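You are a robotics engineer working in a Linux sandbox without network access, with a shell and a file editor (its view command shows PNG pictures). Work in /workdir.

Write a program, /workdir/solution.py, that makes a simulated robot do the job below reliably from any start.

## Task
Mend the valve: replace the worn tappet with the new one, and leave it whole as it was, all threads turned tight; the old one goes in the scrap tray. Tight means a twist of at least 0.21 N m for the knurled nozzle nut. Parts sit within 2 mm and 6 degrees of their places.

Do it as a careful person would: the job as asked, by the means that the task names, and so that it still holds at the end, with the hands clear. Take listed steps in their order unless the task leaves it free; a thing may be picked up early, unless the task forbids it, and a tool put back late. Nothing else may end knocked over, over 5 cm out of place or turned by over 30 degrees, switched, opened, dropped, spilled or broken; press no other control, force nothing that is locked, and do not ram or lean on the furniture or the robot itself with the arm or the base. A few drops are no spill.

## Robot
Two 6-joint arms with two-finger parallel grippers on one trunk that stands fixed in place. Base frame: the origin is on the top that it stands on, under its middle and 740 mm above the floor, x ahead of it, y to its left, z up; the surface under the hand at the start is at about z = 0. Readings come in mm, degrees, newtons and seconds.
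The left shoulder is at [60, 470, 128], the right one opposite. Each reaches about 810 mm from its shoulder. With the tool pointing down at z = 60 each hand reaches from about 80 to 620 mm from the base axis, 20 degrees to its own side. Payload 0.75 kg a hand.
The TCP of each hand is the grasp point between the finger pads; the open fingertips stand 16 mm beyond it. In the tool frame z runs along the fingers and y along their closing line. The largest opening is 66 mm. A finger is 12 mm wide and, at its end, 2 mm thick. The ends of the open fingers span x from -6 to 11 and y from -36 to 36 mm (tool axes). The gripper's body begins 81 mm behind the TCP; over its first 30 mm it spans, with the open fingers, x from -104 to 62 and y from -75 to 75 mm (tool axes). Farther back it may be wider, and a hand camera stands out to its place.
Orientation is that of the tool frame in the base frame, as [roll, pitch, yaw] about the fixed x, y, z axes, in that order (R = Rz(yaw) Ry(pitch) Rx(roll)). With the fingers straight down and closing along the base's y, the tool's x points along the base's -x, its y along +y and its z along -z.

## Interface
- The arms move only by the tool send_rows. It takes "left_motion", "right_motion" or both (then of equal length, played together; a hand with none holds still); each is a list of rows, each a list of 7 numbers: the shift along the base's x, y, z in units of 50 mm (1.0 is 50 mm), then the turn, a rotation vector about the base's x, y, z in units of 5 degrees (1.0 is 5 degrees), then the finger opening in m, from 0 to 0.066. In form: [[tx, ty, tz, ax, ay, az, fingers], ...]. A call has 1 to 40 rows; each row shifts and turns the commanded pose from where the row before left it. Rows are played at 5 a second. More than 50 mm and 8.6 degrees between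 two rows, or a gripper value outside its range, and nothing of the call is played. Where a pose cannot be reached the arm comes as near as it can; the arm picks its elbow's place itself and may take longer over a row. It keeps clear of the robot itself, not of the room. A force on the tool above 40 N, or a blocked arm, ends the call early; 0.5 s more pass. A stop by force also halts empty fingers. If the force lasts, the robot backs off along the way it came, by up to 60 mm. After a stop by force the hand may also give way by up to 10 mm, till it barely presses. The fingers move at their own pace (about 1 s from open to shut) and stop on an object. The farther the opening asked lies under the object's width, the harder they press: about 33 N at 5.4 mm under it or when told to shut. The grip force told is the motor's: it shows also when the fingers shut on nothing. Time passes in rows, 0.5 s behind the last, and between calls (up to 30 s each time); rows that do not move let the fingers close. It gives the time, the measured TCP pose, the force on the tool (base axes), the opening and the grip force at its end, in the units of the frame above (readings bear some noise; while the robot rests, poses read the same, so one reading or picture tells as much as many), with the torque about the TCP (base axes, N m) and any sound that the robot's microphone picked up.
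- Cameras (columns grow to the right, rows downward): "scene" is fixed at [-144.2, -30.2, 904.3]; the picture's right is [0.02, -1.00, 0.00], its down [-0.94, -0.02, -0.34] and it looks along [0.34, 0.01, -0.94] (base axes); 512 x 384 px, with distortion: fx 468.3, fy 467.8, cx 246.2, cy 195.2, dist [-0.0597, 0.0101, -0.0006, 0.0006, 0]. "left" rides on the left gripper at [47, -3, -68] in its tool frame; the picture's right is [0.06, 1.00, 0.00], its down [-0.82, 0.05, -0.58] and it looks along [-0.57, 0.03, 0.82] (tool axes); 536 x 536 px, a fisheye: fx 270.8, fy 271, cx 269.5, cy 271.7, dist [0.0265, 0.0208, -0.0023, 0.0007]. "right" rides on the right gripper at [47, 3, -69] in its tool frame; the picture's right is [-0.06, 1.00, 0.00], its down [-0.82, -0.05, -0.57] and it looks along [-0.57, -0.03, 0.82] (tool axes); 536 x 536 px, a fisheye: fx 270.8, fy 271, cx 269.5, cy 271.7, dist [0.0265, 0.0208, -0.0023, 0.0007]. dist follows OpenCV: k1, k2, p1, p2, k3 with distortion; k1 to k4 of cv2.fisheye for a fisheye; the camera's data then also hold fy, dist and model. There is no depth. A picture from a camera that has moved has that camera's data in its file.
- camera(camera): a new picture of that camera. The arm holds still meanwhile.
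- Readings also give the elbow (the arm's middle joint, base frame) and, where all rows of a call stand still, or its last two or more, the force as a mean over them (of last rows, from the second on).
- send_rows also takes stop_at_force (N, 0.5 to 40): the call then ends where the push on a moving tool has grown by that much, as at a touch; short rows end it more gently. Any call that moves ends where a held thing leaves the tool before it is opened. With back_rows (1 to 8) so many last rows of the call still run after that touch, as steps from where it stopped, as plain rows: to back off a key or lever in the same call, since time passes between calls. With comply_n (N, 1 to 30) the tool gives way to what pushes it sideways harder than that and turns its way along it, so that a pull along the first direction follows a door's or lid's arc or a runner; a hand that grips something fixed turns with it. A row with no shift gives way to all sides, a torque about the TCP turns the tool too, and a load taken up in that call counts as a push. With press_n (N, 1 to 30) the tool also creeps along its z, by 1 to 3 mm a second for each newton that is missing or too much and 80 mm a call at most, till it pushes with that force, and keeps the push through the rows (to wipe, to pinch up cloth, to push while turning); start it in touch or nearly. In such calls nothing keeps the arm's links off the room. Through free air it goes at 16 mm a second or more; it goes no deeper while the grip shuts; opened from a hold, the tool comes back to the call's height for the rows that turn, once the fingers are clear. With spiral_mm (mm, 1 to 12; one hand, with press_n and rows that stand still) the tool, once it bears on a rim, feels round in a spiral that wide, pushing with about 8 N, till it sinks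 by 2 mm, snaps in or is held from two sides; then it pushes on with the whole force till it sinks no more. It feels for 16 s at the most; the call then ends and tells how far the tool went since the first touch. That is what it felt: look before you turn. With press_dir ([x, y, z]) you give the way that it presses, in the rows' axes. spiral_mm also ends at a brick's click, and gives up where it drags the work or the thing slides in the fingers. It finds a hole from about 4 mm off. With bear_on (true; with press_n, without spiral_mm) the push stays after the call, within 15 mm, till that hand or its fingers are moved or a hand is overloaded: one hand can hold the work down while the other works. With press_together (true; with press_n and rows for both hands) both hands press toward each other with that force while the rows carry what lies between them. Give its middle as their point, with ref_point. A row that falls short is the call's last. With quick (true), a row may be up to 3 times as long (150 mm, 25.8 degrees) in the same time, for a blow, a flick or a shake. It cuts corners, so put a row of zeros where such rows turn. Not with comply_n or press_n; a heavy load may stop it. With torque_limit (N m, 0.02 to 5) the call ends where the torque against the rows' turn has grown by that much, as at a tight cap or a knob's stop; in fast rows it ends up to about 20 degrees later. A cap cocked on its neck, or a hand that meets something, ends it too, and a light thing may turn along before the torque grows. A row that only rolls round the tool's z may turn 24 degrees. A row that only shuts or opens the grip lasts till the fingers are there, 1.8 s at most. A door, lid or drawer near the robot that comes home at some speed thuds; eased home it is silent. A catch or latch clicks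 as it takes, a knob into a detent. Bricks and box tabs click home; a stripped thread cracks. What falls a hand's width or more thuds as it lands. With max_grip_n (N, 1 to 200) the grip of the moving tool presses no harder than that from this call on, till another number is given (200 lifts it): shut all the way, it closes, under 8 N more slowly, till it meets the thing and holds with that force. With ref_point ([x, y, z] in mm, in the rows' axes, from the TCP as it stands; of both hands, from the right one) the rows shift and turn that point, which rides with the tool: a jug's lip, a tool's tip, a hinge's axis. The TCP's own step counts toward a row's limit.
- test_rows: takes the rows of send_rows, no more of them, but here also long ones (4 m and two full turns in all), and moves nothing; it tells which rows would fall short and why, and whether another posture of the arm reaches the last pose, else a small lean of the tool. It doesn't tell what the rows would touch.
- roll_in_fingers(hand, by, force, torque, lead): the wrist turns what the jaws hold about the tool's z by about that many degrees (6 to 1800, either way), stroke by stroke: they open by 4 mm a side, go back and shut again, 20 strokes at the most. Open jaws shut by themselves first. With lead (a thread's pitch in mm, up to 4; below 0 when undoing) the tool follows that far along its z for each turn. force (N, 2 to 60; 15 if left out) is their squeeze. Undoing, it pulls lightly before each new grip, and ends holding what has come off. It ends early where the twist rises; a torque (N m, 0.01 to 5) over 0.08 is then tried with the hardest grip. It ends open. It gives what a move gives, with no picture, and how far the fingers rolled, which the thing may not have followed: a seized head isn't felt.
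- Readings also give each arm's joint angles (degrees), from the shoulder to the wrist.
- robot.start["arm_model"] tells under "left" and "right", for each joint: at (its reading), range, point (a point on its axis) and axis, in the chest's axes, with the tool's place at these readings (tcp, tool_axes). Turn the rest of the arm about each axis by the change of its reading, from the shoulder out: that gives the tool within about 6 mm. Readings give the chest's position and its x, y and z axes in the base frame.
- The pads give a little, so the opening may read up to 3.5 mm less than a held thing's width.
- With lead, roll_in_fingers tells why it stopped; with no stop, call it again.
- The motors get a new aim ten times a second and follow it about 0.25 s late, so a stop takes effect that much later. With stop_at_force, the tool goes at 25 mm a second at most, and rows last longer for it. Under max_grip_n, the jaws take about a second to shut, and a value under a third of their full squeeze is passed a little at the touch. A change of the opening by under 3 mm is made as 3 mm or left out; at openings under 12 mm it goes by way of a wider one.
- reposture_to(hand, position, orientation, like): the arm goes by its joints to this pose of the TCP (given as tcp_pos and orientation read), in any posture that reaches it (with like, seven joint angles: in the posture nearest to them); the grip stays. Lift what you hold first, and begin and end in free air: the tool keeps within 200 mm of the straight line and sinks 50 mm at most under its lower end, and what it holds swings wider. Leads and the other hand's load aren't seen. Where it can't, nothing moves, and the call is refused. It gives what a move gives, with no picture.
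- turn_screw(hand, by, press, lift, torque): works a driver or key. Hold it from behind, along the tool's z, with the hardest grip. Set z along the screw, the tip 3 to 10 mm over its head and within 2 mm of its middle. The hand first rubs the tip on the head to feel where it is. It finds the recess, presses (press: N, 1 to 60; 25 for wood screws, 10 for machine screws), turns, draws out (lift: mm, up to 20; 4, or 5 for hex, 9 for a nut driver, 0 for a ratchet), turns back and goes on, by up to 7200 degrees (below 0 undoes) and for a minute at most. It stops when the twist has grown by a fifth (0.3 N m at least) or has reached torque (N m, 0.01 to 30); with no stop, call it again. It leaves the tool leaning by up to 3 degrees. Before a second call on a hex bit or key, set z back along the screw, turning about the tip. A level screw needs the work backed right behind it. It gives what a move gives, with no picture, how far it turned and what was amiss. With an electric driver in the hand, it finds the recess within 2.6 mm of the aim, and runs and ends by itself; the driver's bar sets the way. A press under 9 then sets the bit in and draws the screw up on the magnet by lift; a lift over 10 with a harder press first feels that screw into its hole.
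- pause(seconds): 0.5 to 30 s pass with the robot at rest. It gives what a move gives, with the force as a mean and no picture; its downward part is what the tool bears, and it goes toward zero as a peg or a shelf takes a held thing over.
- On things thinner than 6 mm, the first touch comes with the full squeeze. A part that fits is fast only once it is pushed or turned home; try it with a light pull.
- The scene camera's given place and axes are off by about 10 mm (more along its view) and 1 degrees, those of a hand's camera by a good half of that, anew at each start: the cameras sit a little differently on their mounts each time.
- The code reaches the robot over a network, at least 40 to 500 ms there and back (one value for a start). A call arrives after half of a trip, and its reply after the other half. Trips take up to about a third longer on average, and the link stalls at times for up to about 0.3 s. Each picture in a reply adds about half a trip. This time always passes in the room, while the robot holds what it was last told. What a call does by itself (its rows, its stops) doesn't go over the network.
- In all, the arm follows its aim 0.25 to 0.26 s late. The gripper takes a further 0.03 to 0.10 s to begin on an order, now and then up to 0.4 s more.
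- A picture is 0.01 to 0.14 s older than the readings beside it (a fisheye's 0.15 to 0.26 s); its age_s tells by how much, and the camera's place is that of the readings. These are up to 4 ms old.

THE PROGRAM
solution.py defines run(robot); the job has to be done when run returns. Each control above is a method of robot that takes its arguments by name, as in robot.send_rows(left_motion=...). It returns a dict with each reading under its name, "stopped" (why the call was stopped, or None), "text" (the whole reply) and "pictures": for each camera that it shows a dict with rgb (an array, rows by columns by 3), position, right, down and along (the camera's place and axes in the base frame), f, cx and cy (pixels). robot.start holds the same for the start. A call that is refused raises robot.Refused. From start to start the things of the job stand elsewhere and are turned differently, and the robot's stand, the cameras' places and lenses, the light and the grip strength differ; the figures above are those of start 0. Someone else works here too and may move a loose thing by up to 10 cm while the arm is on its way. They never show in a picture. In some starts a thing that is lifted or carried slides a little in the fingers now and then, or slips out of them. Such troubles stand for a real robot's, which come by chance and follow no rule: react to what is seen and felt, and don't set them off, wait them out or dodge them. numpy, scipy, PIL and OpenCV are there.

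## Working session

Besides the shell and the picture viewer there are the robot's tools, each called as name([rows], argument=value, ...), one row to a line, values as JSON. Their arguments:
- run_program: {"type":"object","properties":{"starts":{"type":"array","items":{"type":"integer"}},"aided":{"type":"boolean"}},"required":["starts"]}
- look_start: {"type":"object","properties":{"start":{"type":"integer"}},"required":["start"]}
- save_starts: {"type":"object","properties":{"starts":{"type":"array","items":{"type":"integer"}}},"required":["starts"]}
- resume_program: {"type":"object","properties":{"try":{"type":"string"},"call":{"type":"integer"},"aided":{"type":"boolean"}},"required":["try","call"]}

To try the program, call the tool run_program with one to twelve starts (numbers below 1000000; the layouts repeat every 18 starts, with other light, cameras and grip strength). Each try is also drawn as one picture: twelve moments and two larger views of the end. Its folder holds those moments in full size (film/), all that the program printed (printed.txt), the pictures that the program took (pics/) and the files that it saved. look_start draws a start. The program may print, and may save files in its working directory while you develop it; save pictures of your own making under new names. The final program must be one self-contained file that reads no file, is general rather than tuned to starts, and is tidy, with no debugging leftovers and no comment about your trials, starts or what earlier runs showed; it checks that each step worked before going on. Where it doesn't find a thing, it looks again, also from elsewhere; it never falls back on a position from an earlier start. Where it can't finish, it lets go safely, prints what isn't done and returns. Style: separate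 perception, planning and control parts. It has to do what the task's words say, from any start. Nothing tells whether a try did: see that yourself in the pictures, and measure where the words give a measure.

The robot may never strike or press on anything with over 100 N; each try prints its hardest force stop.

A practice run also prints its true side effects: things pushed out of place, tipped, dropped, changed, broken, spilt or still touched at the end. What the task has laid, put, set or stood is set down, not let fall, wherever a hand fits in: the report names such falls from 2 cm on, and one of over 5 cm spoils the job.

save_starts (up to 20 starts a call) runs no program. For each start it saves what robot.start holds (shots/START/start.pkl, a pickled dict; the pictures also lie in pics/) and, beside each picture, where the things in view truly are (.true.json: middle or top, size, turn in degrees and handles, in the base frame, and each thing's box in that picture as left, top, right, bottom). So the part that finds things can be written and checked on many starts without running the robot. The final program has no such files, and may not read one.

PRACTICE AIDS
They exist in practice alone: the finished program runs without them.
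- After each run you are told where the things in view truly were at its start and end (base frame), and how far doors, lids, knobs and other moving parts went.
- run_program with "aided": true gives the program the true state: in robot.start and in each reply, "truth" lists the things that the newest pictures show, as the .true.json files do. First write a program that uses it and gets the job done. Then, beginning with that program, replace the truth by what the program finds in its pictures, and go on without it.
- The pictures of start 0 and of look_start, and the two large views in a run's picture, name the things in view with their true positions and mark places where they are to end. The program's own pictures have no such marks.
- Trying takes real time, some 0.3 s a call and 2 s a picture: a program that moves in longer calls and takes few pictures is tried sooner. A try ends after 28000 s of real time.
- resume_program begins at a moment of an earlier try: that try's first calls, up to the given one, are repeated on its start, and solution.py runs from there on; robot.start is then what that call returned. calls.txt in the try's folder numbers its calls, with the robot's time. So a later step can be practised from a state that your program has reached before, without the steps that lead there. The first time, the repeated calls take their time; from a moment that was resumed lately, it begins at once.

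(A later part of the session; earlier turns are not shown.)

```bash
cd /workdir && cat src/d_arm_model.py src/e_planning.py src/f_control.py
```

```text
# ------------------------------------------------------------------ where the hands truly are

JOINTS = [0, 1, 3, 4, 5, 6]


class Kinematics:
    """One arm's joints, as its readings have them."""

    def __init__(self, start, side):
        model, chest = start["arm_model"][side], np.array(start["chest position"])
        self.home = np.array(model["at"])[JOINTS]
        self.range = np.array(model["range"])[JOINTS]
        self.points = np.array(model["point"])[JOINTS] + chest
        self.axes = unit(np.array(model["axis"])[JOINTS])
        self.tool = Pose(model["tcp"] + chest, Rotation.from_matrix(np.transpose(model["tool_axes"])).as_matrix())

    def forward(self, q):
        """The tool's pose, and its change for a degree of each joint."""
        link, axes, points = Pose(), [], []
        for axis, point, angle in zip(self.axes, self.points, q - self.home):
            axes.append(link.R @ axis)
            points.append(link @ point)
            R = turn(axis * angle)
            link = link @ Pose(point - R @ point, R)
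        tool = link @ self.tool
        return tool, np.vstack([np.radians(np.cross(axes, tool.p - np.array(points))).T, np.transpose(axes)])

    def inverse(self, goal, q):
        """The joint angles for a pose, near q."""
        for _ in range(40):
            tool, slope = self.forward(q)
            step = np.linalg.solve(slope, goal.change_from(tool))
            q = q + step / max(1, np.abs(step).max() / 20)
            if np.abs(step).max() < 1e-3:
                break
        return q


class PoseError:
    """How the tool's true pose differs from its reading: a Gaussian process over what the camera has seen."""

    def __init__(self, kinematics):
        self.kinematics, self.sightings, self.weights = kinematics, [], None

    def describe(self, q):
        """The tool's pose as a vector, and how joint offsets, sag, footing and the tool's mount would move it."""
        tool, slope = self.kinematics.forward(q)
        offsets = slope * [1.0, 0.4, 0.4, 2.3, 1.5, 2.1]
        sag = slope[:, 1:3] * np.degrees(slope[2, 1:3]) / 1200
        footing = np.block([[3 * np.eye(3), 0.5 * np.radians(np.cross(np.eye(3), tool.p)).T],
                            [np.zeros((3, 3)), 0.5 * np.eye(3)]])
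        mount = np.kron(np.diag([0.5, 0.15]), tool.R)
        return np.r_[tool.p, 15 * tool.R.ravel()], np.hstack([offsets, sag, footing, mount])

    @staticmethod
    def kernel(a, b):
        nearness = np.exp(-0.5 * np.sum((a[0] - b[0]) ** 2) / 60 ** 2)
        return a[1] @ b[1].T + nearness * np.diag([0.9] * 3 + [0.1] * 3) ** 2

    def add(self, q, error, covariance):
        self.sightings.append((self.describe(q), error, covariance))
        states, errors, covariances = zip(*self.sightings)
        matrix = np.block([[self.kernel(a, b) for b in states] for a in states]) + block_diag(*covariances)
        self.weights = np.linalg.solve(matrix, np.concatenate(errors))

    def __call__(self, q):
        if not self.sightings:
            return np.zeros(6)
        state = self.describe(q)
        return np.hstack([self.kernel(state, other) for other, _, _ in self.sightings]) @ self.weights


def place_fixture(sightings):
    """The fixture's pose that best squares the hands' readings with (error model, joints, tool seen from it)."""
    def pose(x):
        return Pose((x[0], x[1], 0), turn(x[2] * UP))

    def misfit(x):
        rows = []
        for error, q, seen in sightings:
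            state = error.describe(q)
            miss = (pose(x) @ seen).change_from(error.kinematics.forward(q)[0])
            rows.append(np.linalg.solve(np.linalg.cholesky(error.kernel(state, state)), miss))
        return np.concatenate(rows)

    error, q, seen = sightings[0]
    guess = error.kinematics.forward(q)[0] @ seen.inverse()
    return pose(least_squares(misfit, [*guess.p[:2], azimuth_of(guess.R[:, 0])]).x)


# ======================================================================== Planning

TRAVEL_HEIGHT = 185.0
SCRAP_LEAN = 42.0
SHOULDER = np.array([60, 470, 128])
# The gripper's crossbar, its lever, its camera and the wrist, as boxes in the tool frame.
HAND_BOXES = (((-35, -75, -150), (35, 75, -81)), ((-104, -22, -130), (0, 22, -81)),
              ((30, -25, -110), (72, 25, -50)), ((-45, -45, -250), (45, 45, -150)))
# The robot's camera mast (foot, knuckle, pole) and its shoulders.
ROBOT_BODY = (Box(Pose((0, 0, 10)), np.array([24, 24, 10]), 18), Box(Pose(), np.array([0, 0, 55]), 35),
              Box(Pose((0, 0, 60), turn([0, -17.5, 0])) @ Pose(250 * UP), np.array([0, 0, 250]), 22),
              Box(Pose((60, 470, 0)), np.array([0, 0, 130]), 85), Box(Pose((60, -470, 0)), np.array([0, 0, 130]), 85))


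def hand_points(opening):
    """Points all over the hand, in the tool frame."""
    points = [grid(*(np.linspace(a, b, int((b - a) / 18) + 2) for a, b in zip(*box))) for box in HAND_BOXES]
    for tip, root in ((FINGER[0], FINGER[2]), (FINGER[3], FINGER[4]), ((-2, 2, 16), (-25, 28, -48))):
        points += [(np.linspace(tip, root, 12) + [0, opening / 2, 0]) * [1, side, 1] for side in (1, -1)]
    return np.concatenate(points)


class Bench:
    """What is known of the things on the bench."""

    def __init__(self, fixture):
        self.fixture = fixture
        self.tray = self.block = self.leaflet = None
        self.loose = {}     # the poses in which parts were last seen or left, off the valve
        self.pictures = []  # views of the whole bench

    def seat(self, part):
        return self.fixture.p + part.seat * UP

    def obstacles(self, but=None):
        valve = (PLATE, ((-16, -16, 81), (16, 16, 124)), *FIXTURE_BOXES)
        return [*ROBOT_BODY, *(Box.between(self.fixture, *box) for box in valve),
                *(box for box in (self.tray, self.block, self.leaflet) if box and box is not but),
                *(part.box(pose) for part, pose in self.loose.items() if part is not but)]

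    def room(self, points, but=None):
        """The least distance from these points to anything."""
        return min(box.distance(points).min() for box in self.obstacles(but))

    def room_for_hand(self, tools, opening, but=None):
        points = hand_points(opening)
        return self.room(np.concatenate([tool @ points for tool in tools]), but)

    def seen_bare(self, place, radius):
        """Whether the table was seen bare all round this place."""
        views = [TopView(picture, 0, place[:2], (radius, radius), 4.0) for picture in self.pictures[-4:]]
        return np.any([view.bare() for view in views], axis=0).mean() > 0.98


def grip_pose(part, place, azimuth):
    """The tool's pose for holding an upright part whose lower end is at this place."""
    R = pointing(azimuth)
    return Pose(place + part.grip[1] * UP - part.grip[0] * R[:, 0], R)


def rank_azimuths(bench, side, part, place):
    """The azimuths from which a hand can get at an upright part, as (merit, room, azimuth), the best first."""
    options = []
    for azimuth in side * np.arange(-195, 76, 15):
        tool = grip_pose(part, place, azimuth)
        room = bench.room_for_hand([tool.shifted(rise * UP) for rise in (0, 40, 100)], part.opening + 6, part)
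        top = place + part.widest[2] * UP
        backdrop = top + np.outer(np.linspace(0.2, 1, 5) * top[2], 0.7 * heading(azimuth) - UP)
        merit = min(room, 25) + 0.5 * min(bench.room(backdrop, part), 14) - 0.02 * abs(azimuth)
        options.append((merit, room, azimuth))
    return sorted(options, reverse=True)


def plan_parking(bench, side, part):
    """A free place at which this hand can stand a part, as (merit, place, azimuth); None if there is none."""
    options = []
    for place in grid(np.arange(40, 260, 15), side * np.arange(-60, 320, 15), [0]):
        apart = min((np.linalg.norm((pose.p - place)[:2]) for pose in bench.loose.values()), default=100)
        room = bench.room(np.array([place + 10 * UP]))
        away = np.linalg.norm(place - bench.fixture.p)
        stretch = max(np.linalg.norm(place - SHOULDER * [1, side, 0]) - 420, 0)
        if apart > 55 and room > part.radius + 14:
            options.append((min(room, 50) + 0.4 * min(apart, 100) - 0.1 * away - 0.2 * stretch, *place))
    for merit, *place in sorted(options, reverse=True)[:40]:
        if bench.seen_bare(place, part.radius + 8):
            _, room, azimuth = rank_azimuths(bench, side, part, np.array(place))[0]
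            if room > 15:
                return merit, np.array(place), azimuth
    return None


def rank_scrap_poses(bench, held):
    """Ways to set a held tappet down in the tray, leaning so that it lies down, as (azimuth, tool pose)."""
    options = []
    for azimuth in range(-60, 91, 30):
        R = pointing(azimuth, SCRAP_LEAN)
        R = swing(R @ held.axis, -R[:, 2]) @ R
        lower_end = bench.tray.pose.p * [1, 1, 0] + 18 * heading(azimuth) + (TRAY_FLOOR + 2.5) * UP
        tool = Pose(lower_end - R @ held.p, R)
        room = bench.room_for_hand([tool, tool.shifted(50 * UP)], 40, bench.tray)
        options.append((min(room, 25) - 0.02 * abs(azimuth - 45), azimuth, tool))
    return [option[1:] for option in sorted(options, key=lambda option: -option[0])]


def plan_route(bench, start, start_azimuth, goal, goal_azimuth, opening):
    """Tool poses that lead up to travel height, across with room to spare, and end above the goal."""
    a, b = (np.r_[p[:2], max(p[2], TRAVEL_HEIGHT)] for p in (start, goal))
    middle = (a + b) / 2
    best = None
    for via in (middle, [150, middle[1], middle[2]], [170, middle[1], middle[2] + 50]):
        count = int(max(np.linalg.norm(b - a) / 60, abs(goal_azimuth - start_azimuth) / 40)) + 1
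        points = np.vstack([np.linspace(a, via, count + 1), np.linspace(via, b, count + 1)[1:]])
        azimuths = np.linspace(start_azimuth, goal_azimuth, len(points))
        route = [Pose(point, pointing(azimuth)) for point, azimuth in zip(points, azimuths)]
        room = min(bench.room_for_hand(route[1:-1], opening), 20)
        if best is None or room > best[0] + 2:
            best = room, route
    return best[1]


# ========================================================================= Control

ROW_UNITS, ROW_GRAIN = np.repeat([50.0, 5.0], 3), np.repeat([0.1, 0.01], 3)
JITTER = np.array([0.12, 0.13, 0.22, 0.12, 0.17, 0.17])  # how far a joint's small step misses
JOINT_SETS = [np.array(chosen) for chosen in itertools.product((False, True), repeat=6) if any(chosen)]
# Tolerances for the three shifts and the three turns of a pose.
ROUGH = np.array([2.0, 2.0, 3.0, 1.5, 1.5, 4.0])
CLOSE = np.array([0.7, 0.7, 1.0, 0.9, 0.9, 3.0])
FINE = np.array([0.4, 0.4, 1.2, 0.8, 0.8, 3.0])
SLIDING = np.array([0.4, 0.4, 1.3, 1.4, 1.4, 4.0])


class Arm:
    """One arm: it goes to true poses, allowing for its joints' friction and for its readings' error."""

    def __init__(self, robot, name):
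        self.robot, self.name, self.side = robot, name, 1 if name == "left" else -1
        self.kinematics = Kinematics(robot.start, name)
        self.error = PoseError(self.kinematics)
        self.note(robot.start)
        self.command = self.reading   # the pose that the robot was last told
        self.in_step = False          # whether that is known exactly
        self.trim = np.zeros(6)       # learnt part of the joints' lag
        self.opening = 66.0
        self.part = self.held = None  # the part in the fingers and its pose in the tool frame
        self.mount = self.nominal_mount = None  # the camera on the hand: as it sits, and as the readings have it
        self.table = None             # the table's colour in this camera

    # -------------------------------------------------------------- state

    def note(self, reply):
        def read(key):
            return np.array(reply[f"{self.name}_{key}"], float)

        self.reading = Pose.of_reading(read("tcp_pos"), read("orientation"))
        self.q = self.kinematics.inverse(self.reading, read("joint angles")[JOINTS])
        self.gap, self.twist = float(read("finger_gap")), read("wrist_torque")[2]

    @property
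    def pose(self):
        return self.reading.nudged(self.error(self.q))

    @property
    def azimuth(self):
        """The azimuth of the tool, counted without a jump over the range of the last joint."""
        return self.side * ((self.side * azimuth_of(self.pose.R[:, 1]) - 90 * self.side + 250) % 360 - 250)

    def picture(self):
        """A new picture. Its camera data also give a fresher reading than the last move did."""
        data = self.robot.camera(camera=self.name)["pictures"][self.name]
        if self.nominal_mount:
            self.reading = camera_pose(data) @ self.nominal_mount.inverse()
            self.q = self.kinematics.inverse(self.reading, self.q)
        return Picture(data, self.gap, self.table)

    def calibrate(self):
        """Find out how the camera sits on the hand. Returns its last picture, or None if that failed."""
        pictures = []
        for opening in (25, 66):
            self.open(opening)
            pictures.insert(0, self.picture())
        nominal = self.reading.inverse() @ camera_pose(pictures[0].data)
        self.mount = fit_mount(pictures, nominal)
        if not self.mount:
            return None
        self.nominal_mount, self.table = nominal, pictures[0].table
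        pictures[0].blank_out_fingers(self.mount)
        return pictures[0]

    def learn(self, tool, covariance):
        """Take in where the camera shows the tool to be."""
        self.error.add(self.q, tool.change_from(self.reading), 2 * covariance)

    # -------------------------------------------------------------- rows

    def rows(self, aims):
        """The rows that lead the command through these aims, in the robot's own steps, and where they leave it."""
        rows, command = [], self.command
        for aim in aims:
            change = np.round(aim.change_from(command) / ROW_GRAIN) * ROW_GRAIN
            rows.append([*(change / ROW_UNITS).tolist(), self.opening / 1000])
            command = command.nudged(change)
        return {f"{self.name}_motion": rows}, command

    def send(self, aims, **options):
        """Play a row for each aim. Returns why they were stopped, if they were."""
        stopped = None
        while aims and not stopped:
            rows, self.command = self.rows(aims[:40])
            reply = self.robot.send_rows(**rows, **options)
            self.note(reply)
            stopped, aims = reply["stopped"], aims[40:]
        if stopped:
            self.command, self.in_step = self.reading, False
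        if self.part and (self.gap < 1.2 * self.part.radius - 2 or "left the tool" in (stopped or "")):
            part, self.part = self.part, None
            raise Setback(f"the {part.name} has left the fingers")
        return stopped

    def wait(self, rows=1):
        self.send([self.command] * rows)

    def reposture(self, reading):
        """Go to a pose by the joints, which also makes the command known."""
        place, angles = reading.p.round(1), Rotation.from_matrix(reading.R).as_euler("xyz", degrees=True).round(1)
        self.note(self.robot.reposture_to(hand=self.name, position=place.tolist(), orientation=angles.tolist()))
        self.command, self.in_step = Pose.of_reading(place, angles), True

    # -------------------------------------------------------------- moves

    def lag(self, q):
        """By how much the joints' aims must lead them: a part against gravity, and one against friction."""
        reach = abs(np.degrees(self.kinematics.forward(q)[1][2, 1]))
        return (np.array([0, -0.0021 * reach, -0.52, 0, 0, 0]) + self.trim,
                np.array([0.18, 0.06 + 0.0016 * reach, 0.40, 0.22, 0.20, 0.2]))

    def follow(self, path, extra=0.0, free=True):
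        """Take the joints along a path, their aims leading by the lag. Returns how far they went."""
        start = self.q
        weight, friction = self.lag(start)
        lead = np.clip((self.kinematics.inverse(self.command, start) - start - weight) / friction, -1, 1)
        path, aims = np.vstack([start, path]), [self.command]
        for k in range(1, len(path)):
            ahead = path[min(k + 2, len(path) - 1)] - path[k - 1]
            lead = np.where(np.abs(ahead) > 1e-6, np.sign(ahead), lead / 2)
            weight, friction = self.lag(path[k])
            aims += aims[-1].steps_to(self.kinematics.forward(path[k] + weight + lead * friction + extra)[0], 45, 8)
        stopped = self.send(aims[1:])
        if stopped:
            raise Setback(f"the {self.name} arm was {stopped}")
        went = self.q - start
        if free and self.in_step:
            excess = self.kinematics.inverse(self.command, self.q) - self.q - weight - np.sign(went) * friction
            self.trim += 0.25 * (np.abs(went) > 0.2) * np.clip(excess, -0.5, 0.5) * [0, 1, 1, 0, 0, 0]
        return went

    def joint_path(self, goals, step=25.0, angle=7.5):
        """Joint angles along straight lines through these true poses."""
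        path, last = [self.q], self.pose
        for goal in goals:
            for pose in last.steps_to(goal, step, angle):
                path.append(self.kinematics.inverse(pose.nudged(-self.error(path[-1])), path[-1]))
            last = goal

    def reaches(self, goals):
        """Whether the robot would take the tool through these poses."""
        path = self.joint_path(goals, 60, 30)
        if np.any(path < self.kinematics.range[:, 0] + 2) or np.any(path > self.kinematics.range[:, 1] - 2):
            return False
        rows, _ = self.rows([self.kinematics.forward(q)[0] for q in path[1:41]])
        return "every row" in self.robot.test_rows(**rows)["text"]

    def move(self, *goals, step=25.0, free=True):
        """Go through the goals, easing into the last so that the joints do not run past it."""
        path = self.joint_path(goals, step)
        path = np.vstack([path[:-1], path[-2] + np.outer([0.55, 0.85, 1], path[-1] - path[-2])])
        self.follow(np.where(np.ptp(path, axis=0) > 0.1, path, self.q)[1:], free=free)

    def miss(self, goal, tip):
        """How far a point of the tool (tip) and the tool's orientation are from where the goal has them."""
        pose = self.pose
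        return np.r_[goal @ tip - pose @ tip, turn_vector(goal.R @ pose.R.T)]

    def correction(self, goal, tolerance, tip):
        """A step toward the goal by as few joints as will do, since each that moves adds its own miss."""
        slope = self.kinematics.forward(self.q)[1]
        slope[:3] += np.radians(np.cross(slope[3:].T, self.pose.R @ tip)).T
        slope, miss = slope / tolerance[:, None], self.miss(goal, tip) / tolerance
        best = np.inf, None
        for chosen in JOINT_SETS:
            step = np.zeros(6)
            step[chosen] = np.linalg.lstsq(slope[:, chosen], miss, rcond=None)[0]
            cost = np.sum((slope @ step - miss) ** 2) + np.sum((slope * JITTER)[:, chosen] ** 2)
            best = min(best, (cost, step), key=lambda option: option[0])
        return best[1]

    def settle(self, goal, tolerance=CLOSE, tip=np.zeros(3), tries=6):
        """In free air, work the tool to the goal."""
        extra = np.zeros(6)
        for _ in range(tries):
            miss = np.abs(self.miss(goal, tip))
            if np.all(miss < tolerance * [1, 1, 1, 1.8, 1.8, 1]):
                return
            if miss[:3].max() > 15 or miss[3:].max() > 5:
                self.move(goal)
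                continue
            step = self.correction(goal, tolerance, tip)
            extra = np.where(extra * step > 0, extra, 0)
            went = self.follow([self.q + step], extra)
            extra = np.where(went * step < 0.3 * step ** 2, extra + 0.1 * np.sign(step), 0)

    def slide(self, goal, tip=np.zeros(3), step=4.5, push=8.0):
        """Go straight up or down toward the goal in short steps, as far as it goes. Returns what is left."""
        stalls, left = 0, self.miss(goal, tip)[2]
        way = np.sign(left)
        while stalls < 2 and left * way > 1.0:
            wanted = way * (min(abs(left), step) + stalls * (push - step) / 2)
            aim = goal.shifted((wanted - left) * UP)
            self.follow([self.q + self.correction(aim, SLIDING, tip)], free=False)
            before, left = left, self.miss(goal, tip)[2]
            stalls = stalls + 1 if (before - left) / wanted < 0.3 else 0
        return left * way

    def roll(self, angle, rise=0.0, rate=22.0, **options):
        """Turn the last joint alone, counterclockwise from above. Returns why it was stopped, if it was."""
        change, start = np.r_[rise * UP, -angle * self.command.axis], self.command
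        shares = np.linspace(0, 1, int(abs(angle) / rate) + 2)[1:]
        return self.send([start.nudged(share * change) for share in shares], **options)

    # -------------------------------------------------------------- fingers

    def open(self, opening):
        self.part, self.opening = None, opening
        self.wait()

    def shut(self):
        self.opening = 0.0
        self.wait(2)

    def grasp(self, part, pose):
        """Shut the fingers on a part that has this pose. False if they did not meet it."""
        self.shut()
        if not -3.5 < self.gap - 2 * part.radius < 0.25:
            return False
        seen = self.pose.inverse() @ pose
        self.part = part
        self.held = Pose(seen.p * [1, 0, 1], swing(UP, unit(seen.axis * [1, 0, 1])))
        return True

    def carrying(self, place, azimuth):
        """The tool's pose at which the held part stands upright with its lower end at this place."""
        R = swing(pointing(azimuth) @ self.held.axis, UP) @ pointing(azimuth)
        return Pose(place - R @ self.held.p, R)
```

```bash
cd /workdir && cat src/g_job.py; cat dev/harness.py dev/photo.py dev/mk.sh
```

```text
# ========================================================================= The job

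# Places from which a hand looks over its side of the bench: (x, y, z, azimuth) for the left one.
LOOKOUTS = ((150, 130, 290, 0), (200, 70, 270, -50), (120, 260, 270, 0), (210, 220, 260, -100), (110, 120, 270, 50))
REST = (200, 300, 260)
STROKE = 165.0
RUNNING_TWIST, TIGHT_TWIST = 0.25, 0.40  # N m; the second includes the wrist's own friction
NUT_OPENING = 43.0
# Sideways offsets that are tried in turn when a part does not go on.
OFFSETS = [np.zeros(3)] * 2 + [size * heading(a) for size in (1.5, 3.0) for a in (0, 180, 90, 270)]


class Job:
    def __init__(self, robot):
        self.arms = self.left, self.right = Arm(robot, "left"), Arm(robot, "right")
        self.bench = None
        self.working = None  # the arm that is not at rest
        self.valve = [WORN, CAP, NUT]  # what is in and on the valve
        self.nut_home = True
        self.undone = 0.0  # how far the nut has been turned up its thread

    # -------------------------------------------------------------- getting about

    def make_way_for(self, arm):
        if self.working not in (None, arm):
            self.rest(self.working)
        self.working = arm

    def travel(self, arm, goal, azimuth):
        """Take a hand over everything to the goal."""
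        self.make_way_for(arm)
        route = plan_route(self.bench, arm.pose.p, arm.azimuth, goal.p, azimuth, arm.gap)
        if not arm.in_step:
            arm.move(route[0])
            arm.reposture(arm.reading)
        arm.move(*route, goal)

    def rest(self, arm):
        self.travel(arm, Pose(np.multiply(REST, [1, arm.side, 1]), pointing(0)), 0)
        self.working = None

    def over_valve(self, height, azimuth):
        return Pose(self.bench.fixture.p + height * UP, pointing(azimuth))

    # -------------------------------------------------------------- looking

    def look(self, arm):
        """Take a picture, and learn from it where the hand truly is and how it holds its part."""
        picture = arm.picture()
        picture.blank_out_fingers(arm.mount)
        if arm.part:
            arm.held = find_in_hand(arm.part, picture, arm.mount, arm.held) or arm.held
            picture.blank_out_part(arm.part, arm.held, arm.mount)
        fit = fit_tool(picture, arm.pose, arm.mount, self.bench.fixture, self.nut_home, 6)
        if fit.sound:
            arm.learn(arm.pose.nudged(fit.change), fit.covariance)
        picture.camera = arm.pose @ arm.mount
        return picture

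    def first_sight(self, arm):
        """Calibrate a hand's camera and find the fixture with it."""
        for x, y, z, azimuth in LOOKOUTS:
            arm.move(Pose((x, arm.side * y, z), pointing(arm.side * azimuth)))
            picture = arm.calibrate()
            found = picture and find_fixture(picture, arm.reading, arm.mount)
            if found:
                return arm.q, picture, *found
        raise Failure(f"the {arm.name} hand cannot find the valve")

    def survey(self):
        """Look the bench over with both hands."""
        for arm in self.arms:
            above = Pose((*arm.pose.p[:2], 300), arm.pose.R)
            arm.move(above, Pose((200, arm.side * 260, 300), above.R))
            arm.reposture(Pose((190, arm.side * 260, 300), pointing(0)))
        sights = []
        for arm in self.arms:
            sights.append(self.first_sight(arm))
            arm.move(Pose(np.multiply(REST, [1, arm.side, 1]), pointing(0)))
        fixture = place_fixture([(arm.error, q, seen) for arm, (q, _, seen, _) in zip(self.arms, sights)])
        bench = self.bench = Bench(fixture)
        for arm, (q, picture, seen, fit) in zip(self.arms, sights):
            arm.error.add(q, (fixture @ seen).change_from(arm.kinematics.forward(q)[0]), 2 * fit.covariance)
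            picture.camera = fixture @ seen @ arm.mount
            bench.pictures.append(picture)
        bench.tray, bench.block = find_tray(bench.pictures), find_block(bench.pictures)
        bench.leaflet = find_leaflet(bench.pictures)
        if not any(self.spot(NEW, picture) for picture in bench.pictures):
            self.search(NEW)

    def spot(self, part, picture):
        """Whether the picture shows the part standing on the table; if so, its pose is noted."""
        last = self.bench.loose.get(part)
        places = [last.p] if last else []
        places += [place for place in likely_places(part, picture, (150, 0), (200, 380))[:12]
                   if self.bench.room(np.array([place + 5 * UP, place + part.widest[2] * UP]), part) > 3]
        for place in places[:5]:
            pose = find_upright(part, picture, place)
            if pose:
                self.bench.loose[part] = Pose(pose.p * [1, 1, 0])
                return True
        return False

    def look_around(self, arms):
        """Pictures from one lookout after another."""
        for lookouts in (LOOKOUTS[:2], LOOKOUTS[2:]):
            for arm in arms:
                for x, y, z, azimuth in lookouts:
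                    self.travel(arm, Pose((x, arm.side * y, z), pointing(arm.side * azimuth)), arm.side * azimuth)
                    yield self.look(arm)

    def search(self, part):
        last = self.bench.loose.pop(part, None)
        arms = self.arms[::-1] if last and last.p[1] < 0 else self.arms
        if not any(self.spot(part, picture) for picture in self.look_around(arms)):
            raise Failure(f"the {part.name} is nowhere to be seen")

    # -------------------------------------------------------------- picking up and putting down

    def fetch(self, part):
        """Pick a part up from the table. Returns the arm that holds it."""
        for _ in range(8):
            if part not in self.bench.loose:
                self.search(part)
            place = self.bench.loose[part].p
            arm = self.left if place[1] > self.bench.fixture.p[1] - 60 else self.right
            if self.pick(arm, part):
                return arm
        raise Failure(f"the {part.name} cannot be picked up")

    def pick(self, arm, part):
        """One try at picking up a standing part, looking again on the way down in case it has been moved."""
        loose = self.bench.loose
        planned = loose[part].p
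        self.make_way_for(arm)
        arm.open(part.opening)
        for _, room, azimuth in rank_azimuths(self.bench, arm.side, part, planned):
            grip = grip_pose(part, planned, azimuth)
            route = plan_route(self.bench, arm.pose.p, arm.azimuth, grip.p, azimuth, arm.gap)
            if room > 2 and arm.reaches([*route, grip]):
                break
        else:
            raise Failure(f"no hand can get at the {part.name}")
        self.travel(arm, grip.shifted(120 * UP), azimuth)
        for rise in (35, 0):
            if not self.spot(part, self.look(arm)):
                self.search(part)
                return False
            if np.linalg.norm(loose[part].p - planned) > 12:
                return False
            goal = grip_pose(part, loose[part].p, azimuth).shifted(rise * UP)
            arm.move(goal, step=15)
            arm.settle(goal, ROUGH if rise else CLOSE)
        if not arm.grasp(part, loose[part]):
            arm.open(part.opening)
            return False
        del loose[part]
        arm.move(arm.pose.shifted(25 * UP), step=12)
        self.look(arm)
        return True

    def park(self, arm):
        """Stand the held part on a free place of the table."""
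        part = arm.part
        plan = plan_parking(self.bench, arm.side, part)
        if not plan:
            raise Failure(f"there is no free place for the {part.name}")
        _, place, azimuth = plan
        self.travel(arm, arm.carrying(place + 45 * UP, azimuth), azimuth)
        self.look(arm)
        arm.move(arm.carrying(place + 8 * UP, azimuth), step=12)
        arm.settle(arm.carrying(place + 6 * UP, azimuth), ROUGH, arm.held.p)
        arm.slide(arm.carrying(place - 3 * UP, azimuth), arm.held.p, 4, 4)
        self.bench.loose[part] = Pose(arm.pose @ arm.held.p * [1, 1, 0])
        arm.open(part.opening)
        arm.move(arm.pose.shifted(45 * UP), step=15)
        if not self.spot(part, self.look(arm)):
            self.search(part)

    def scrap(self, arm):
        """Lay the held tappet in the tray."""
        bench = self.bench
        tray = None
        if bench.tray:
            self.travel(arm, Pose(bench.tray.pose.p + [40, 0, 220], pointing(0)), 0)
            tray = find_tray([self.look(arm)])
        bench.tray = tray or next(filter(None, (find_tray([picture]) for picture in self.look_around([arm]))), None)
        if not bench.tray:
            raise Failure("the scrap tray is nowhere to be seen")
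        for azimuth, tool in rank_scrap_poses(bench, arm.held):
            above = Pose(tool.p + 120 * UP, pointing(azimuth))
            if arm.reaches([above, tool.shifted(60 * UP), tool]):
                break
        else:
            raise Failure("the scrap tray is out of reach")
        self.travel(arm, above, azimuth)
        arm.move(tool.shifted(60 * UP), tool.shifted(10 * UP), step=18)
        arm.slide(tool.shifted(-3 * UP), arm.held.p, 4, 4)
        arm.open(40)
        arm.move(tool.shifted(60 * UP), above)
        self.look(arm)

    # -------------------------------------------------------------- work on the valve

    def take_off(self, arm, part):
        """Lift the cap or the worn tappet off the valve."""
        seat = self.bench.seat(part)
        arm.open(part.opening)
        self.travel(arm, grip_pose(part, seat, 0).shifted(60 * UP), 0)
        self.look(arm)
        arm.move(grip_pose(part, seat, 0).shifted(30 * UP), step=15)
        pose = find_upright(part, self.look(arm), seat, 2) or Pose(seat)
        for higher in (0, 2.5, -2.5):
            grip = grip_pose(part, pose.p + higher * UP, 0)
            arm.move(grip, step=10)
            arm.settle(grip)
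            if arm.grasp(part, pose):
                return self.draw_out(arm, 0, 118 if part is CAP else 99)
            arm.open(part.opening)
        raise Setback(f"the {part.name} is not in the valve")

    def draw_out(self, arm, azimuth, height):
        """Lift the held part along the valve's axis till its lower end is at this height."""
        if arm.slide(arm.carrying(self.bench.fixture.p + height * UP, azimuth), arm.held.p, 5, 9) > 3:
            raise Setback(f"the {arm.part.name} is stuck")
        self.valve.remove(arm.part)
        self.look(arm)

    def put_on(self, arm, azimuth, clear, entry, rest, push):
        """Lower the held part along the valve's axis: from above all that is there, past the entry, to rest."""
        def goal(height, offset=0):
            return arm.carrying(self.bench.fixture.p + offset + height * UP, azimuth)

        self.travel(arm, goal(clear + 14), azimuth)
        self.look(arm)
        arm.settle(goal(clear + 4), CLOSE, arm.held.p)
        arm.slide(goal(entry + 4), arm.held.p, 5, 5)
        for offset in OFFSETS:
            self.look(arm)
            arm.settle(goal(entry + 4, offset), FINE, arm.held.p)
            if arm.slide(goal(rest - 2.5, offset), arm.held.p, 4.5, push) < 5:
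                return self.valve.append(arm.part)
            arm.slide(goal(entry + 4, offset), arm.held.p)
        raise Setback(f"the {arm.part.name} does not go on")

    def let_go(self, arm):
        arm.open(arm.part.opening)
        arm.move(arm.pose.shifted(35 * UP), step=12)
        return self.look(arm)

    def grip_nut(self, arm, azimuth, height):
        """With open fingers round the nut, turn to the azimuth and take hold of it."""
        place = self.bench.fixture.p + height * UP
        arm.roll(azimuth - arm.azimuth)
        arm.settle(grip_pose(NUT, place, azimuth), tries=4)
        if not arm.grasp(NUT, Pose(place)):
            raise Setback("the nut is not on the valve")

    def unscrew(self, arm):
        low, high = sorted((-85 * arm.side, 80 * arm.side))
        rise = THREAD_PITCH * STROKE / 360
        arm.open(NUT_OPENING)
        self.travel(arm, self.over_valve(150, high), high)
        self.look(arm)
        arm.move(self.over_valve(145, 0), self.over_valve(140, low))
        self.look(arm)
        arm.move(self.over_valve(112, low), step=10)
        self.nut_home = False
        for _ in range(20):
            self.grip_nut(arm, low, NUT.seat + min(self.undone, THREAD_LENGTH))
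            arm.roll(STROKE, rise, 12)
            self.undone += rise
            if self.undone > THREAD_LENGTH:
                start = arm.pose
                if arm.slide(start.shifted(10 * UP), push=7) < 4:
                    return self.draw_out(arm, high, 128)
                arm.slide(start, push=5)
            arm.open(NUT_OPENING)
        raise Failure("the nut does not come off")

    def screw_on(self, arm):
        low, high = sorted((-85 * arm.side, 80 * arm.side))
        sink, height = THREAD_PITCH * STROKE / 360, NUT.seat + THREAD_LENGTH
        self.put_on(arm, high, 124, SKIRT_TOP, height, 9)
        for stroke in range(16):
            stopped = arm.roll(-STROKE, -sink - (3 if 0 < stroke < 3 else 0), 8, torque_limit=RUNNING_TWIST)
            arm.open(NUT_OPENING)
            height = max(height - sink, NUT.seat)
            if stopped:
                break
            self.grip_nut(arm, high, height)
        else:
            raise Failure("the nut does not tighten")
        self.tighten(arm)

    def tighten(self, arm):
        self.travel(arm, self.over_valve(145, 30), 30)
        self.look(arm)
        arm.move(self.over_valve(112, 30), step=10)
        self.grip_nut(arm, 30, NUT.seat)
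        for _ in range(25):
            arm.roll(-2.5)
            arm.wait(2)
            if arm.twist > TIGHT_TWIST:
                break
        else:
            raise Failure("the nut is not tight")
        self.nut_home = True
        self.let_go(arm)

    # -------------------------------------------------------------- the steps in order

    def run(self):
        self.survey()
        self.unscrew(self.left)
        self.park(self.left)
        arm = max(self.arms, key=lambda arm: (plan_parking(self.bench, arm.side, CAP) or [-np.inf])[0])
        self.take_off(arm, CAP)
        self.park(arm)
        self.take_off(self.right, WORN)
        self.scrap(self.right)
        arm = self.fetch(NEW)
        self.put_on(arm, -60 * arm.side, NECK_TOP, NECK_TOP, NEW.seat, 7)
        self.let_go(arm)
        arm = self.fetch(CAP)
        self.put_on(arm, 0, 114, COLLAR_TOP, CAP.seat, 5)
        self.let_go(arm)
        arm = self.fetch(NUT)
        self.screw_on(arm)
        self.rest(arm)


def run(robot):
    job = Job(robot)
    try:
        job.run()
    except Failure as failure:
        print(f"Not done: {failure}.")


# ---- development harness
import pickle, traceback, functools
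_LOG = []; _TRUTH = {}; _DATA = []; _DEPTH = [0]; _T = [0, 0]
def say(*a):
    if not _LOG: _LOG.append(open('log.txt', 'w'))
    print(f'{_T[1]:3d} {_T[0]:6.1f} ' + '  ' * _DEPTH[0], *a, file=_LOG[0], flush=True)
_NAMES = {'knurled nozzle nut': 'nut', 'brass nozzle cap': 'cap'}
class _Robot:
    def __init__(s, robot): s.robot = robot; s.start = robot.start; s.Refused = robot.Refused; s.last = robot.start; s.seen(robot.start)
    def seen(s, r):
        if 't' in r: _T[0] = r['t']; s.last = r
        for x in r.get('truth') or []:
            if 'centre' not in x: continue
            n = _NAMES.get(x['name'], x['name']); old = _TRUTH.get(n); _TRUTH[n] = x
            held = [a.part.name for a in _JOB[0].arms if a.part] if _JOB else []
            if old and n not in held and (np.linalg.norm(np.subtract(old['centre'], x['centre'])) > 6 or abs(old['tilt'] - x['tilt']) > 6): say('!! MOVED', n, old['centre'], old['tilt'], '->', x['centre'], x['tilt'])
        if r.get('stopped'): say('!! STOPPED', r['stopped'][:150])
        ex = {k: v for k, v in r.items() if not k.startswith(('left', 'right', 'chest')) and k not in ('text', 't', 'truth', 'pictures', 'arm_model', 'stopped', 'taken') and v is not None}
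        if ex: say('!! EXTRA', str(ex)[:300])
    def __getattr__(s, name):
        def call(**kw):
            r = getattr(s.robot, name)(**kw); _T[1] += 1; s.seen(r); _CALLS.append((name, kw, {k: v for k, v in r.items() if k not in ('pictures', 'truth')}, [(vars(a.command), a.trim.copy()) for a in _JOB[0].arms])); return r
        return call
_JOB = []; _CALLS = []
def _true(part):
    x = _TRUTH.get(part.name)
    return (np.array(x['centre']), x['tilt'], x['yaw']) if x else (np.full(3, np.nan), 0, 0)
def _world(p):
    """my frame -> true frame, by the valve's axis"""
    f = _JOB[0].bench.fixture; return f.inverse() @ p + _V[0]
_V = []
def _state(arm):
    r = arm.robot.last; s = f"{arm.name[0]} F{r[arm.name + '_ft_force']} T{arm.twist} gap {arm.gap}"
    w, f = arm.lag(arm.q); s += f" lag{((arm.kinematics.inverse(arm.command, arm.q) - arm.q - w) / f).round(1)[:5]} trim{arm.trim[1:3].round(2)}"
    if _JOB and _JOB[0].bench and _V:
        p = arm.pose; s += f" tcp{_world(p.p).round(1)} tilt{np.degrees(p.R[:2, 2]).round(1)} az{arm.azimuth:.0f}"
        if arm.part:
            c, t, y = _true(arm.part); e = p @ arm.held
            s += f" | {arm.part.name} low{_world(e.p).round(1)} tilt {e.tilt:.1f} true-est{(c - _world(e @ (arm.part.length / 2 * UP))).round(1)} truetilt {t} yaw {y}"
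    return s
def _wrap(cls, name, after=None, enter=True):
    f = getattr(cls, name)
    @functools.wraps(f)
    def g(self, *a, **k):
        if enter: say(name, *[getattr(x, 'name', x) for x in a if isinstance(x, (Part, Arm, int, float, np.number))]); _DEPTH[0] += 1
        n0 = _T[1]
        try: out = f(self, *a, **k)
        except Exception as e:
            if enter: say('raises', repr(e))
            raise
        finally:
            if enter: _DEPTH[0] -= 1
        if after: after(self, out, _T[1] - n0, *a, **k)
        return out
    setattr(cls, name, g)
def _after_survey(job, *a):
    b = job.bench; t = _TRUTH.get('nut'); _V.append(np.array([*t['centre'][:2], 0]) if t else b.fixture.p)
    say('fixture', b.fixture.p.round(1), azimuth_of(b.fixture.R[:, 0]).round(1), 'true', _V[0], 'tray', b.tray and _world(b.tray.pose.p).round(), 'block', b.block and _world(b.block.pose.p).round(), 'leaflet', b.leaflet and _world(b.leaflet.pose.p).round(), 'new', _world(b.loose[NEW].p).round(1), _true(NEW)[0])
_fit_tool = fit_tool; _LASTFIT = [None]
def fit_tool(*a):
    _LASTFIT[0] = _fit_tool(*a); return _LASTFIT[0]
_fit_part = fit_part
def fit_part(part, guess, *a):
    pose, fit = _fit_part(part, guess, *a); say('  fit', part.name, fit.change.round(1), fit.matched, round(fit.support, 2)); return pose, fit
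def _after_look(job, pic, n, arm):
    f = _LASTFIT[0]; say(f'look #{len(_DATA)}', f.change.round(2), f.matched, round(f.support, 2), _state(arm))
    _DATA.append(dict(data=pic.data, gap=pic.gap, table=arm.table, hand=arm.name, tool=vars(arm.pose), mount=vars(arm.mount), fixture=vars(job.bench.fixture), V=_V[0] if _V else None, part=arm.part and arm.part.name, held=arm.part and vars(arm.held), truth=dict(_TRUTH), nut_home=job.nut_home, call=_T[1], loose={p.name: vars(v) for p, v in job.bench.loose.items()}))
for _n in ('rest', 'search', 'fetch', 'pick', 'park', 'scrap', 'take_off', 'draw_out', 'put_on', 'let_go', 'unscrew', 'screw_on', 'tighten', 'first_sight'):
    if hasattr(Job, _n): _wrap(Job, _n)
_wrap(Job, 'survey', _after_survey)
_wrap(Job, 'look', _after_look, False)
_wrap(Job, 'spot', lambda job, out, n, part, pic: say('spot', part.name, out, *([_world(job.bench.loose[part].p).round(1), _true(part)[:2]] if out and _V else [])), False)
_wrap(Arm, 'settle', lambda arm, out, n, goal, tol=None, tip=np.zeros(3), **k: say('settle', n, arm.miss(goal, tip).round(1), _state(arm)), False)
_wrap(Arm, 'slide', lambda arm, out, n, goal, tip=np.zeros(3), *a, **k: say('slide', round(out, 1), n, arm.miss(goal, tip).round(1), _state(arm)), False)
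_wrap(Arm, 'move', lambda arm, out, n, *goals, **k: say('move', n, arm.miss(goals[-1], np.zeros(3)).round(1), _state(arm)), False)
_wrap(Arm, 'roll', lambda arm, out, n, angle, *a, **k: say('roll', round(angle), _state(arm)), False)
_wrap(Arm, 'grasp', lambda arm, out, n, *a: say('grasp', out, _state(arm), arm.part and arm.held.p.round(1)), False)
_wrap(Arm, 'reaches', lambda arm, out, n, *a: say('reaches', out), False)
_follow = Arm.follow
def _follow2(arm, path, extra=0.0, free=True):
    out = _follow(arm, path, extra, free)
    if not free and _VERBOSE: say('    step', _state(arm))
    return out
Arm.follow = _follow2; _VERBOSE = True
_init = Job.__init__
def _init2(job, robot): _init(job, robot); _JOB.append(job)
Job.__init__ = _init2
_run = run
def run(robot):
    np.set_printoptions(suppress=True, linewidth=250)
    try: _run(_Robot(robot))
    except Exception: say(traceback.format_exc()); print(traceback.format_exc()[-400:])
    finally:
        say('END', {k: (v['centre'], v['tilt']) for k, v in _TRUTH.items() if k in ('nut', 'cap', 'new tappet', 'worn tappet')})
        pickle.dump(_DATA, open('looks.pkl', 'wb')); pickle.dump((_CALLS, {k: v for k, v in robot.start.items() if k != 'pictures'}), open('calls.pkl', 'wb'))
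def _photos(job, parts):
    for arm in job.arms:
        arm.part = None
    arm = job.working; arm.move(arm.pose.shifted(60 * UP)); arm.open(66); job.nut_home = False
    for arm in job.arms:
        for x, y, z, azimuth in LOOKOUTS[:3]:
            job.travel(arm, Pose((x, arm.side * y, z), pointing(arm.side * azimuth)), arm.side * azimuth); job.look(arm)
    for part in parts:
        c = job.bench.fixture @ (_true(part)[0] - _V[0]); say('photo', part.name, _true(part))
        if not (20 < c[0] < 260 and abs(c[1]) < 330): continue
        arm = job.left if c[1] > -20 else job.right
        for h, az in ((150, 0), (150, -90), (100, -90), (100, -30)):
            goal = Pose((c[0], c[1], max(h, c[2] + 60)), pointing(az * arm.side))
            if job.bench.room_for_hand([goal], 66, part) > 5: job.travel(arm, goal, az * arm.side); job.look(arm)
_jobrun = Job.run
def _jobrun2(job):
    try: _jobrun(job)
    except Setback as e:
        print('SETBACK', e)
        _photos(job, [p for p in (NUT, CAP, WORN, NEW) if f'the {p.name} has left' in str(e)])
Job.run = _jobrun2
cd /workdir; cat src/[a-z]_*.py "$@" > solution.py; python3 -c "import ast;ast.parse(open('solution.py').read())"; wc -l solution.py
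```

```bash
cd /workdir && ls; ls tries | tail -15; cat dev/lg.sh dev/held.sh dev/lib.py dev/sub.py; grep -n "fetch" tries/030_*28*/log.txt | head
```

```text
dev
pics
runs
shots
solution.py
src
start0
view
# usage: lg.sh RUN from to [exclude-regex]  -- compact log view
awk -v a=$2 -v b=$3 '$1>=a && $1<=b' /workdir/runs/$1/log.txt | grep -v "${4:-NOTHING}" | sed -E 's/^ *([0-9]+) +[0-9.]+ +/\1 /; s/ lag\[[^]]*\]//; s/ trim\[[^]]*\]//; s/ gap [0-9.]+//; s/ yaw [-0-9.]+//; s/\[ +/[/g; s/ +\]/]/g; s/  +/ /g; s/\. /.0 /g; s/, / /g' | cut -c1-${W:-200}
# usage: held.sh RUN from to -- compact: call, action, force, est low, est tilt, true-est, true tilt
awk -v a=$2 -v b=$3 '$1>=a && $1<=b' /workdir/runs/$1/log.txt | grep -v "${4:-NOTHING}" | sed -E 's/^ *([0-9]+) +[0-9.]+ +/\1 /; s/ lag\[[^]]*\]//; s/ trim\[[^]]*\]//; s/ yaw [-0-9.]+//; s/ tcp\[[^]]*\]//; s/ tilt\[[^]]*\]//; s/ T[-0-9.]+//; s/\[ +/[/g; s/ +\]/]/g; s/  +/ /g; s/\. /.0 /g; s/, / /g; s/^([0-9]+ (move|settle|slide|look)[^[]*)\[[^]]*\]/\1/; s/true-est/d/; s/truetilt/tt/; s/ gap//; s/ \| [a-z ]*low/ /' | cut -c1-${W:-150}
import glob,pickle,sys,warnings
exec(''.join(open(f).read() for f in sorted(glob.glob('/workdir/src/[a-z]_*.py'))))
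np.set_printoptions(suppress=True,linewidth=200,precision=2)
def campose(c):
    u,_,vt=np.linalg.svd(np.array([c['right'],c['down'],c['along']],float).T); return Pose(c['position'],u@vt)
def show(T,cols=3):
    T=list(T)
    while len(T)%cols: T.append(T[0]*0)
    cv2.imwrite('/workdir/view/a.png',np.vstack([np.hstack(T[i:i+cols]) for i in range(0,len(T),cols)]))
def tile(pic,cam,centre,pts=(),half=55,size=400,text='',ch=None,gain=600):
    uv=pic.project(np.array(centre,float),cam); S=size/2/half; x0,y0=uv-half
    M=np.array([[S,0,-x0*S],[0,S,-y0*S]],float)
    src=np.ascontiguousarray(pic.data['rgb'][...,::-1]) if ch is None else cv2.cvtColor(np.clip(60+gain*pic.channels[ch],0,255).astype(np.uint8),cv2.COLOR_GRAY2BGR)
    im=cv2.warpAffine(src,M,(size,size),flags=cv2.INTER_CUBIC)
    for P,col in zip(pts,((255,0,255),(0,255,0),(0,255,255))):
        for u in pic.project(P,cam)@M[:,:2].T+M[:,2]: cv2.circle(im,(int(round(u[0])),int(round(u[1]))),1,col,-1)
    im=np.ascontiguousarray(im[::-1,::-1]); cv2.putText(im,text,(3,14),0,.45,(0,255,255),1); return im
PARTS={p.name:p for p in (NUT,CAP,WORN,NEW)}
def load_looks(run):
    out=[]
    for d in pickle.load(open(f'/workdir/runs/{run}/looks.pkl','rb')):
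        d=dict(d); d['pic']=Picture(d['data'],d['gap'],d['table'])
        for k in ('tool','mount','fixture','held'): d[k]=d[k] and Pose(**d[k])
        d['pic'].blank_out_fingers(d['mount']); d['pic'].camera=d['tool']@d['mount']; out.append(d)
    return out
def true_place(d,name):
    t=d['truth'][name]; return d['fixture']@(np.array(t['centre'])-d['V'])
def prep(d):
    d=dict(d); d['pic']=Picture(d['data'],d['gap'],d['table'])
    for k in ('tool','mount','fixture','held'): d[k]=d[k] and Pose(**d[k])
    d['pic'].blank_out_fingers(d['mount']); d['pic'].camera=d['tool']@d['mount']; return d
def true_held(d):
    "true pose in the tool frame if it has not pivoted"
    part=PARTS[d['part']]; c=d['tool'].inverse()@true_place(d,d['part']); R=np.diag([-1,1,-1.])
    return Pose(c-R@(part.length/2*UP),R)
def sub(f,*pairs):
    f='/workdir/src/'+f if '/' not in f else f
    s=open(f).read()
    for a,b in pairs:
        assert s.count(a)==1,(f,a,s.count(a)); s=s.replace(a,b)
    open(f,'w').write(s)
def cut(f,a,b,new):
    f='/workdir/src/'+f if '/' not in f else f
    s=open(f).read(); assert s.count(a)==1,(f,a,s.count(a)); i=s.index(a); j=s.index(b,i) if b else len(s)
    open(f,'w').write(s[:i]+new+s[j:])ls: cannot access 'tries': No such file or directory
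grep: tries/030_*28*/log.txt: No such file or directory
```

```bash
cd /workdir && ls runs | tail -14; N=$(grep -n "fetch" runs/030_28/log.txt | head -1 | awk -F: '{print $2}' | awk '{print $1}'); echo $N; W=170 sh dev/lg.sh 030_28 $N 400 "step" | head -70
```

```text
029_start3
029_start6
030_start19
030_start20
030_start22
030_start23
030_start25
030_start26
030_start27
030_start28
030_start29
030_start30
030_start31
030_start32
grep: runs/030_28/log.txt: No such file or directory
awk: fatal: cannot open file `/workdir/runs/030_28/log.txt' for reading: No such file or directory
```

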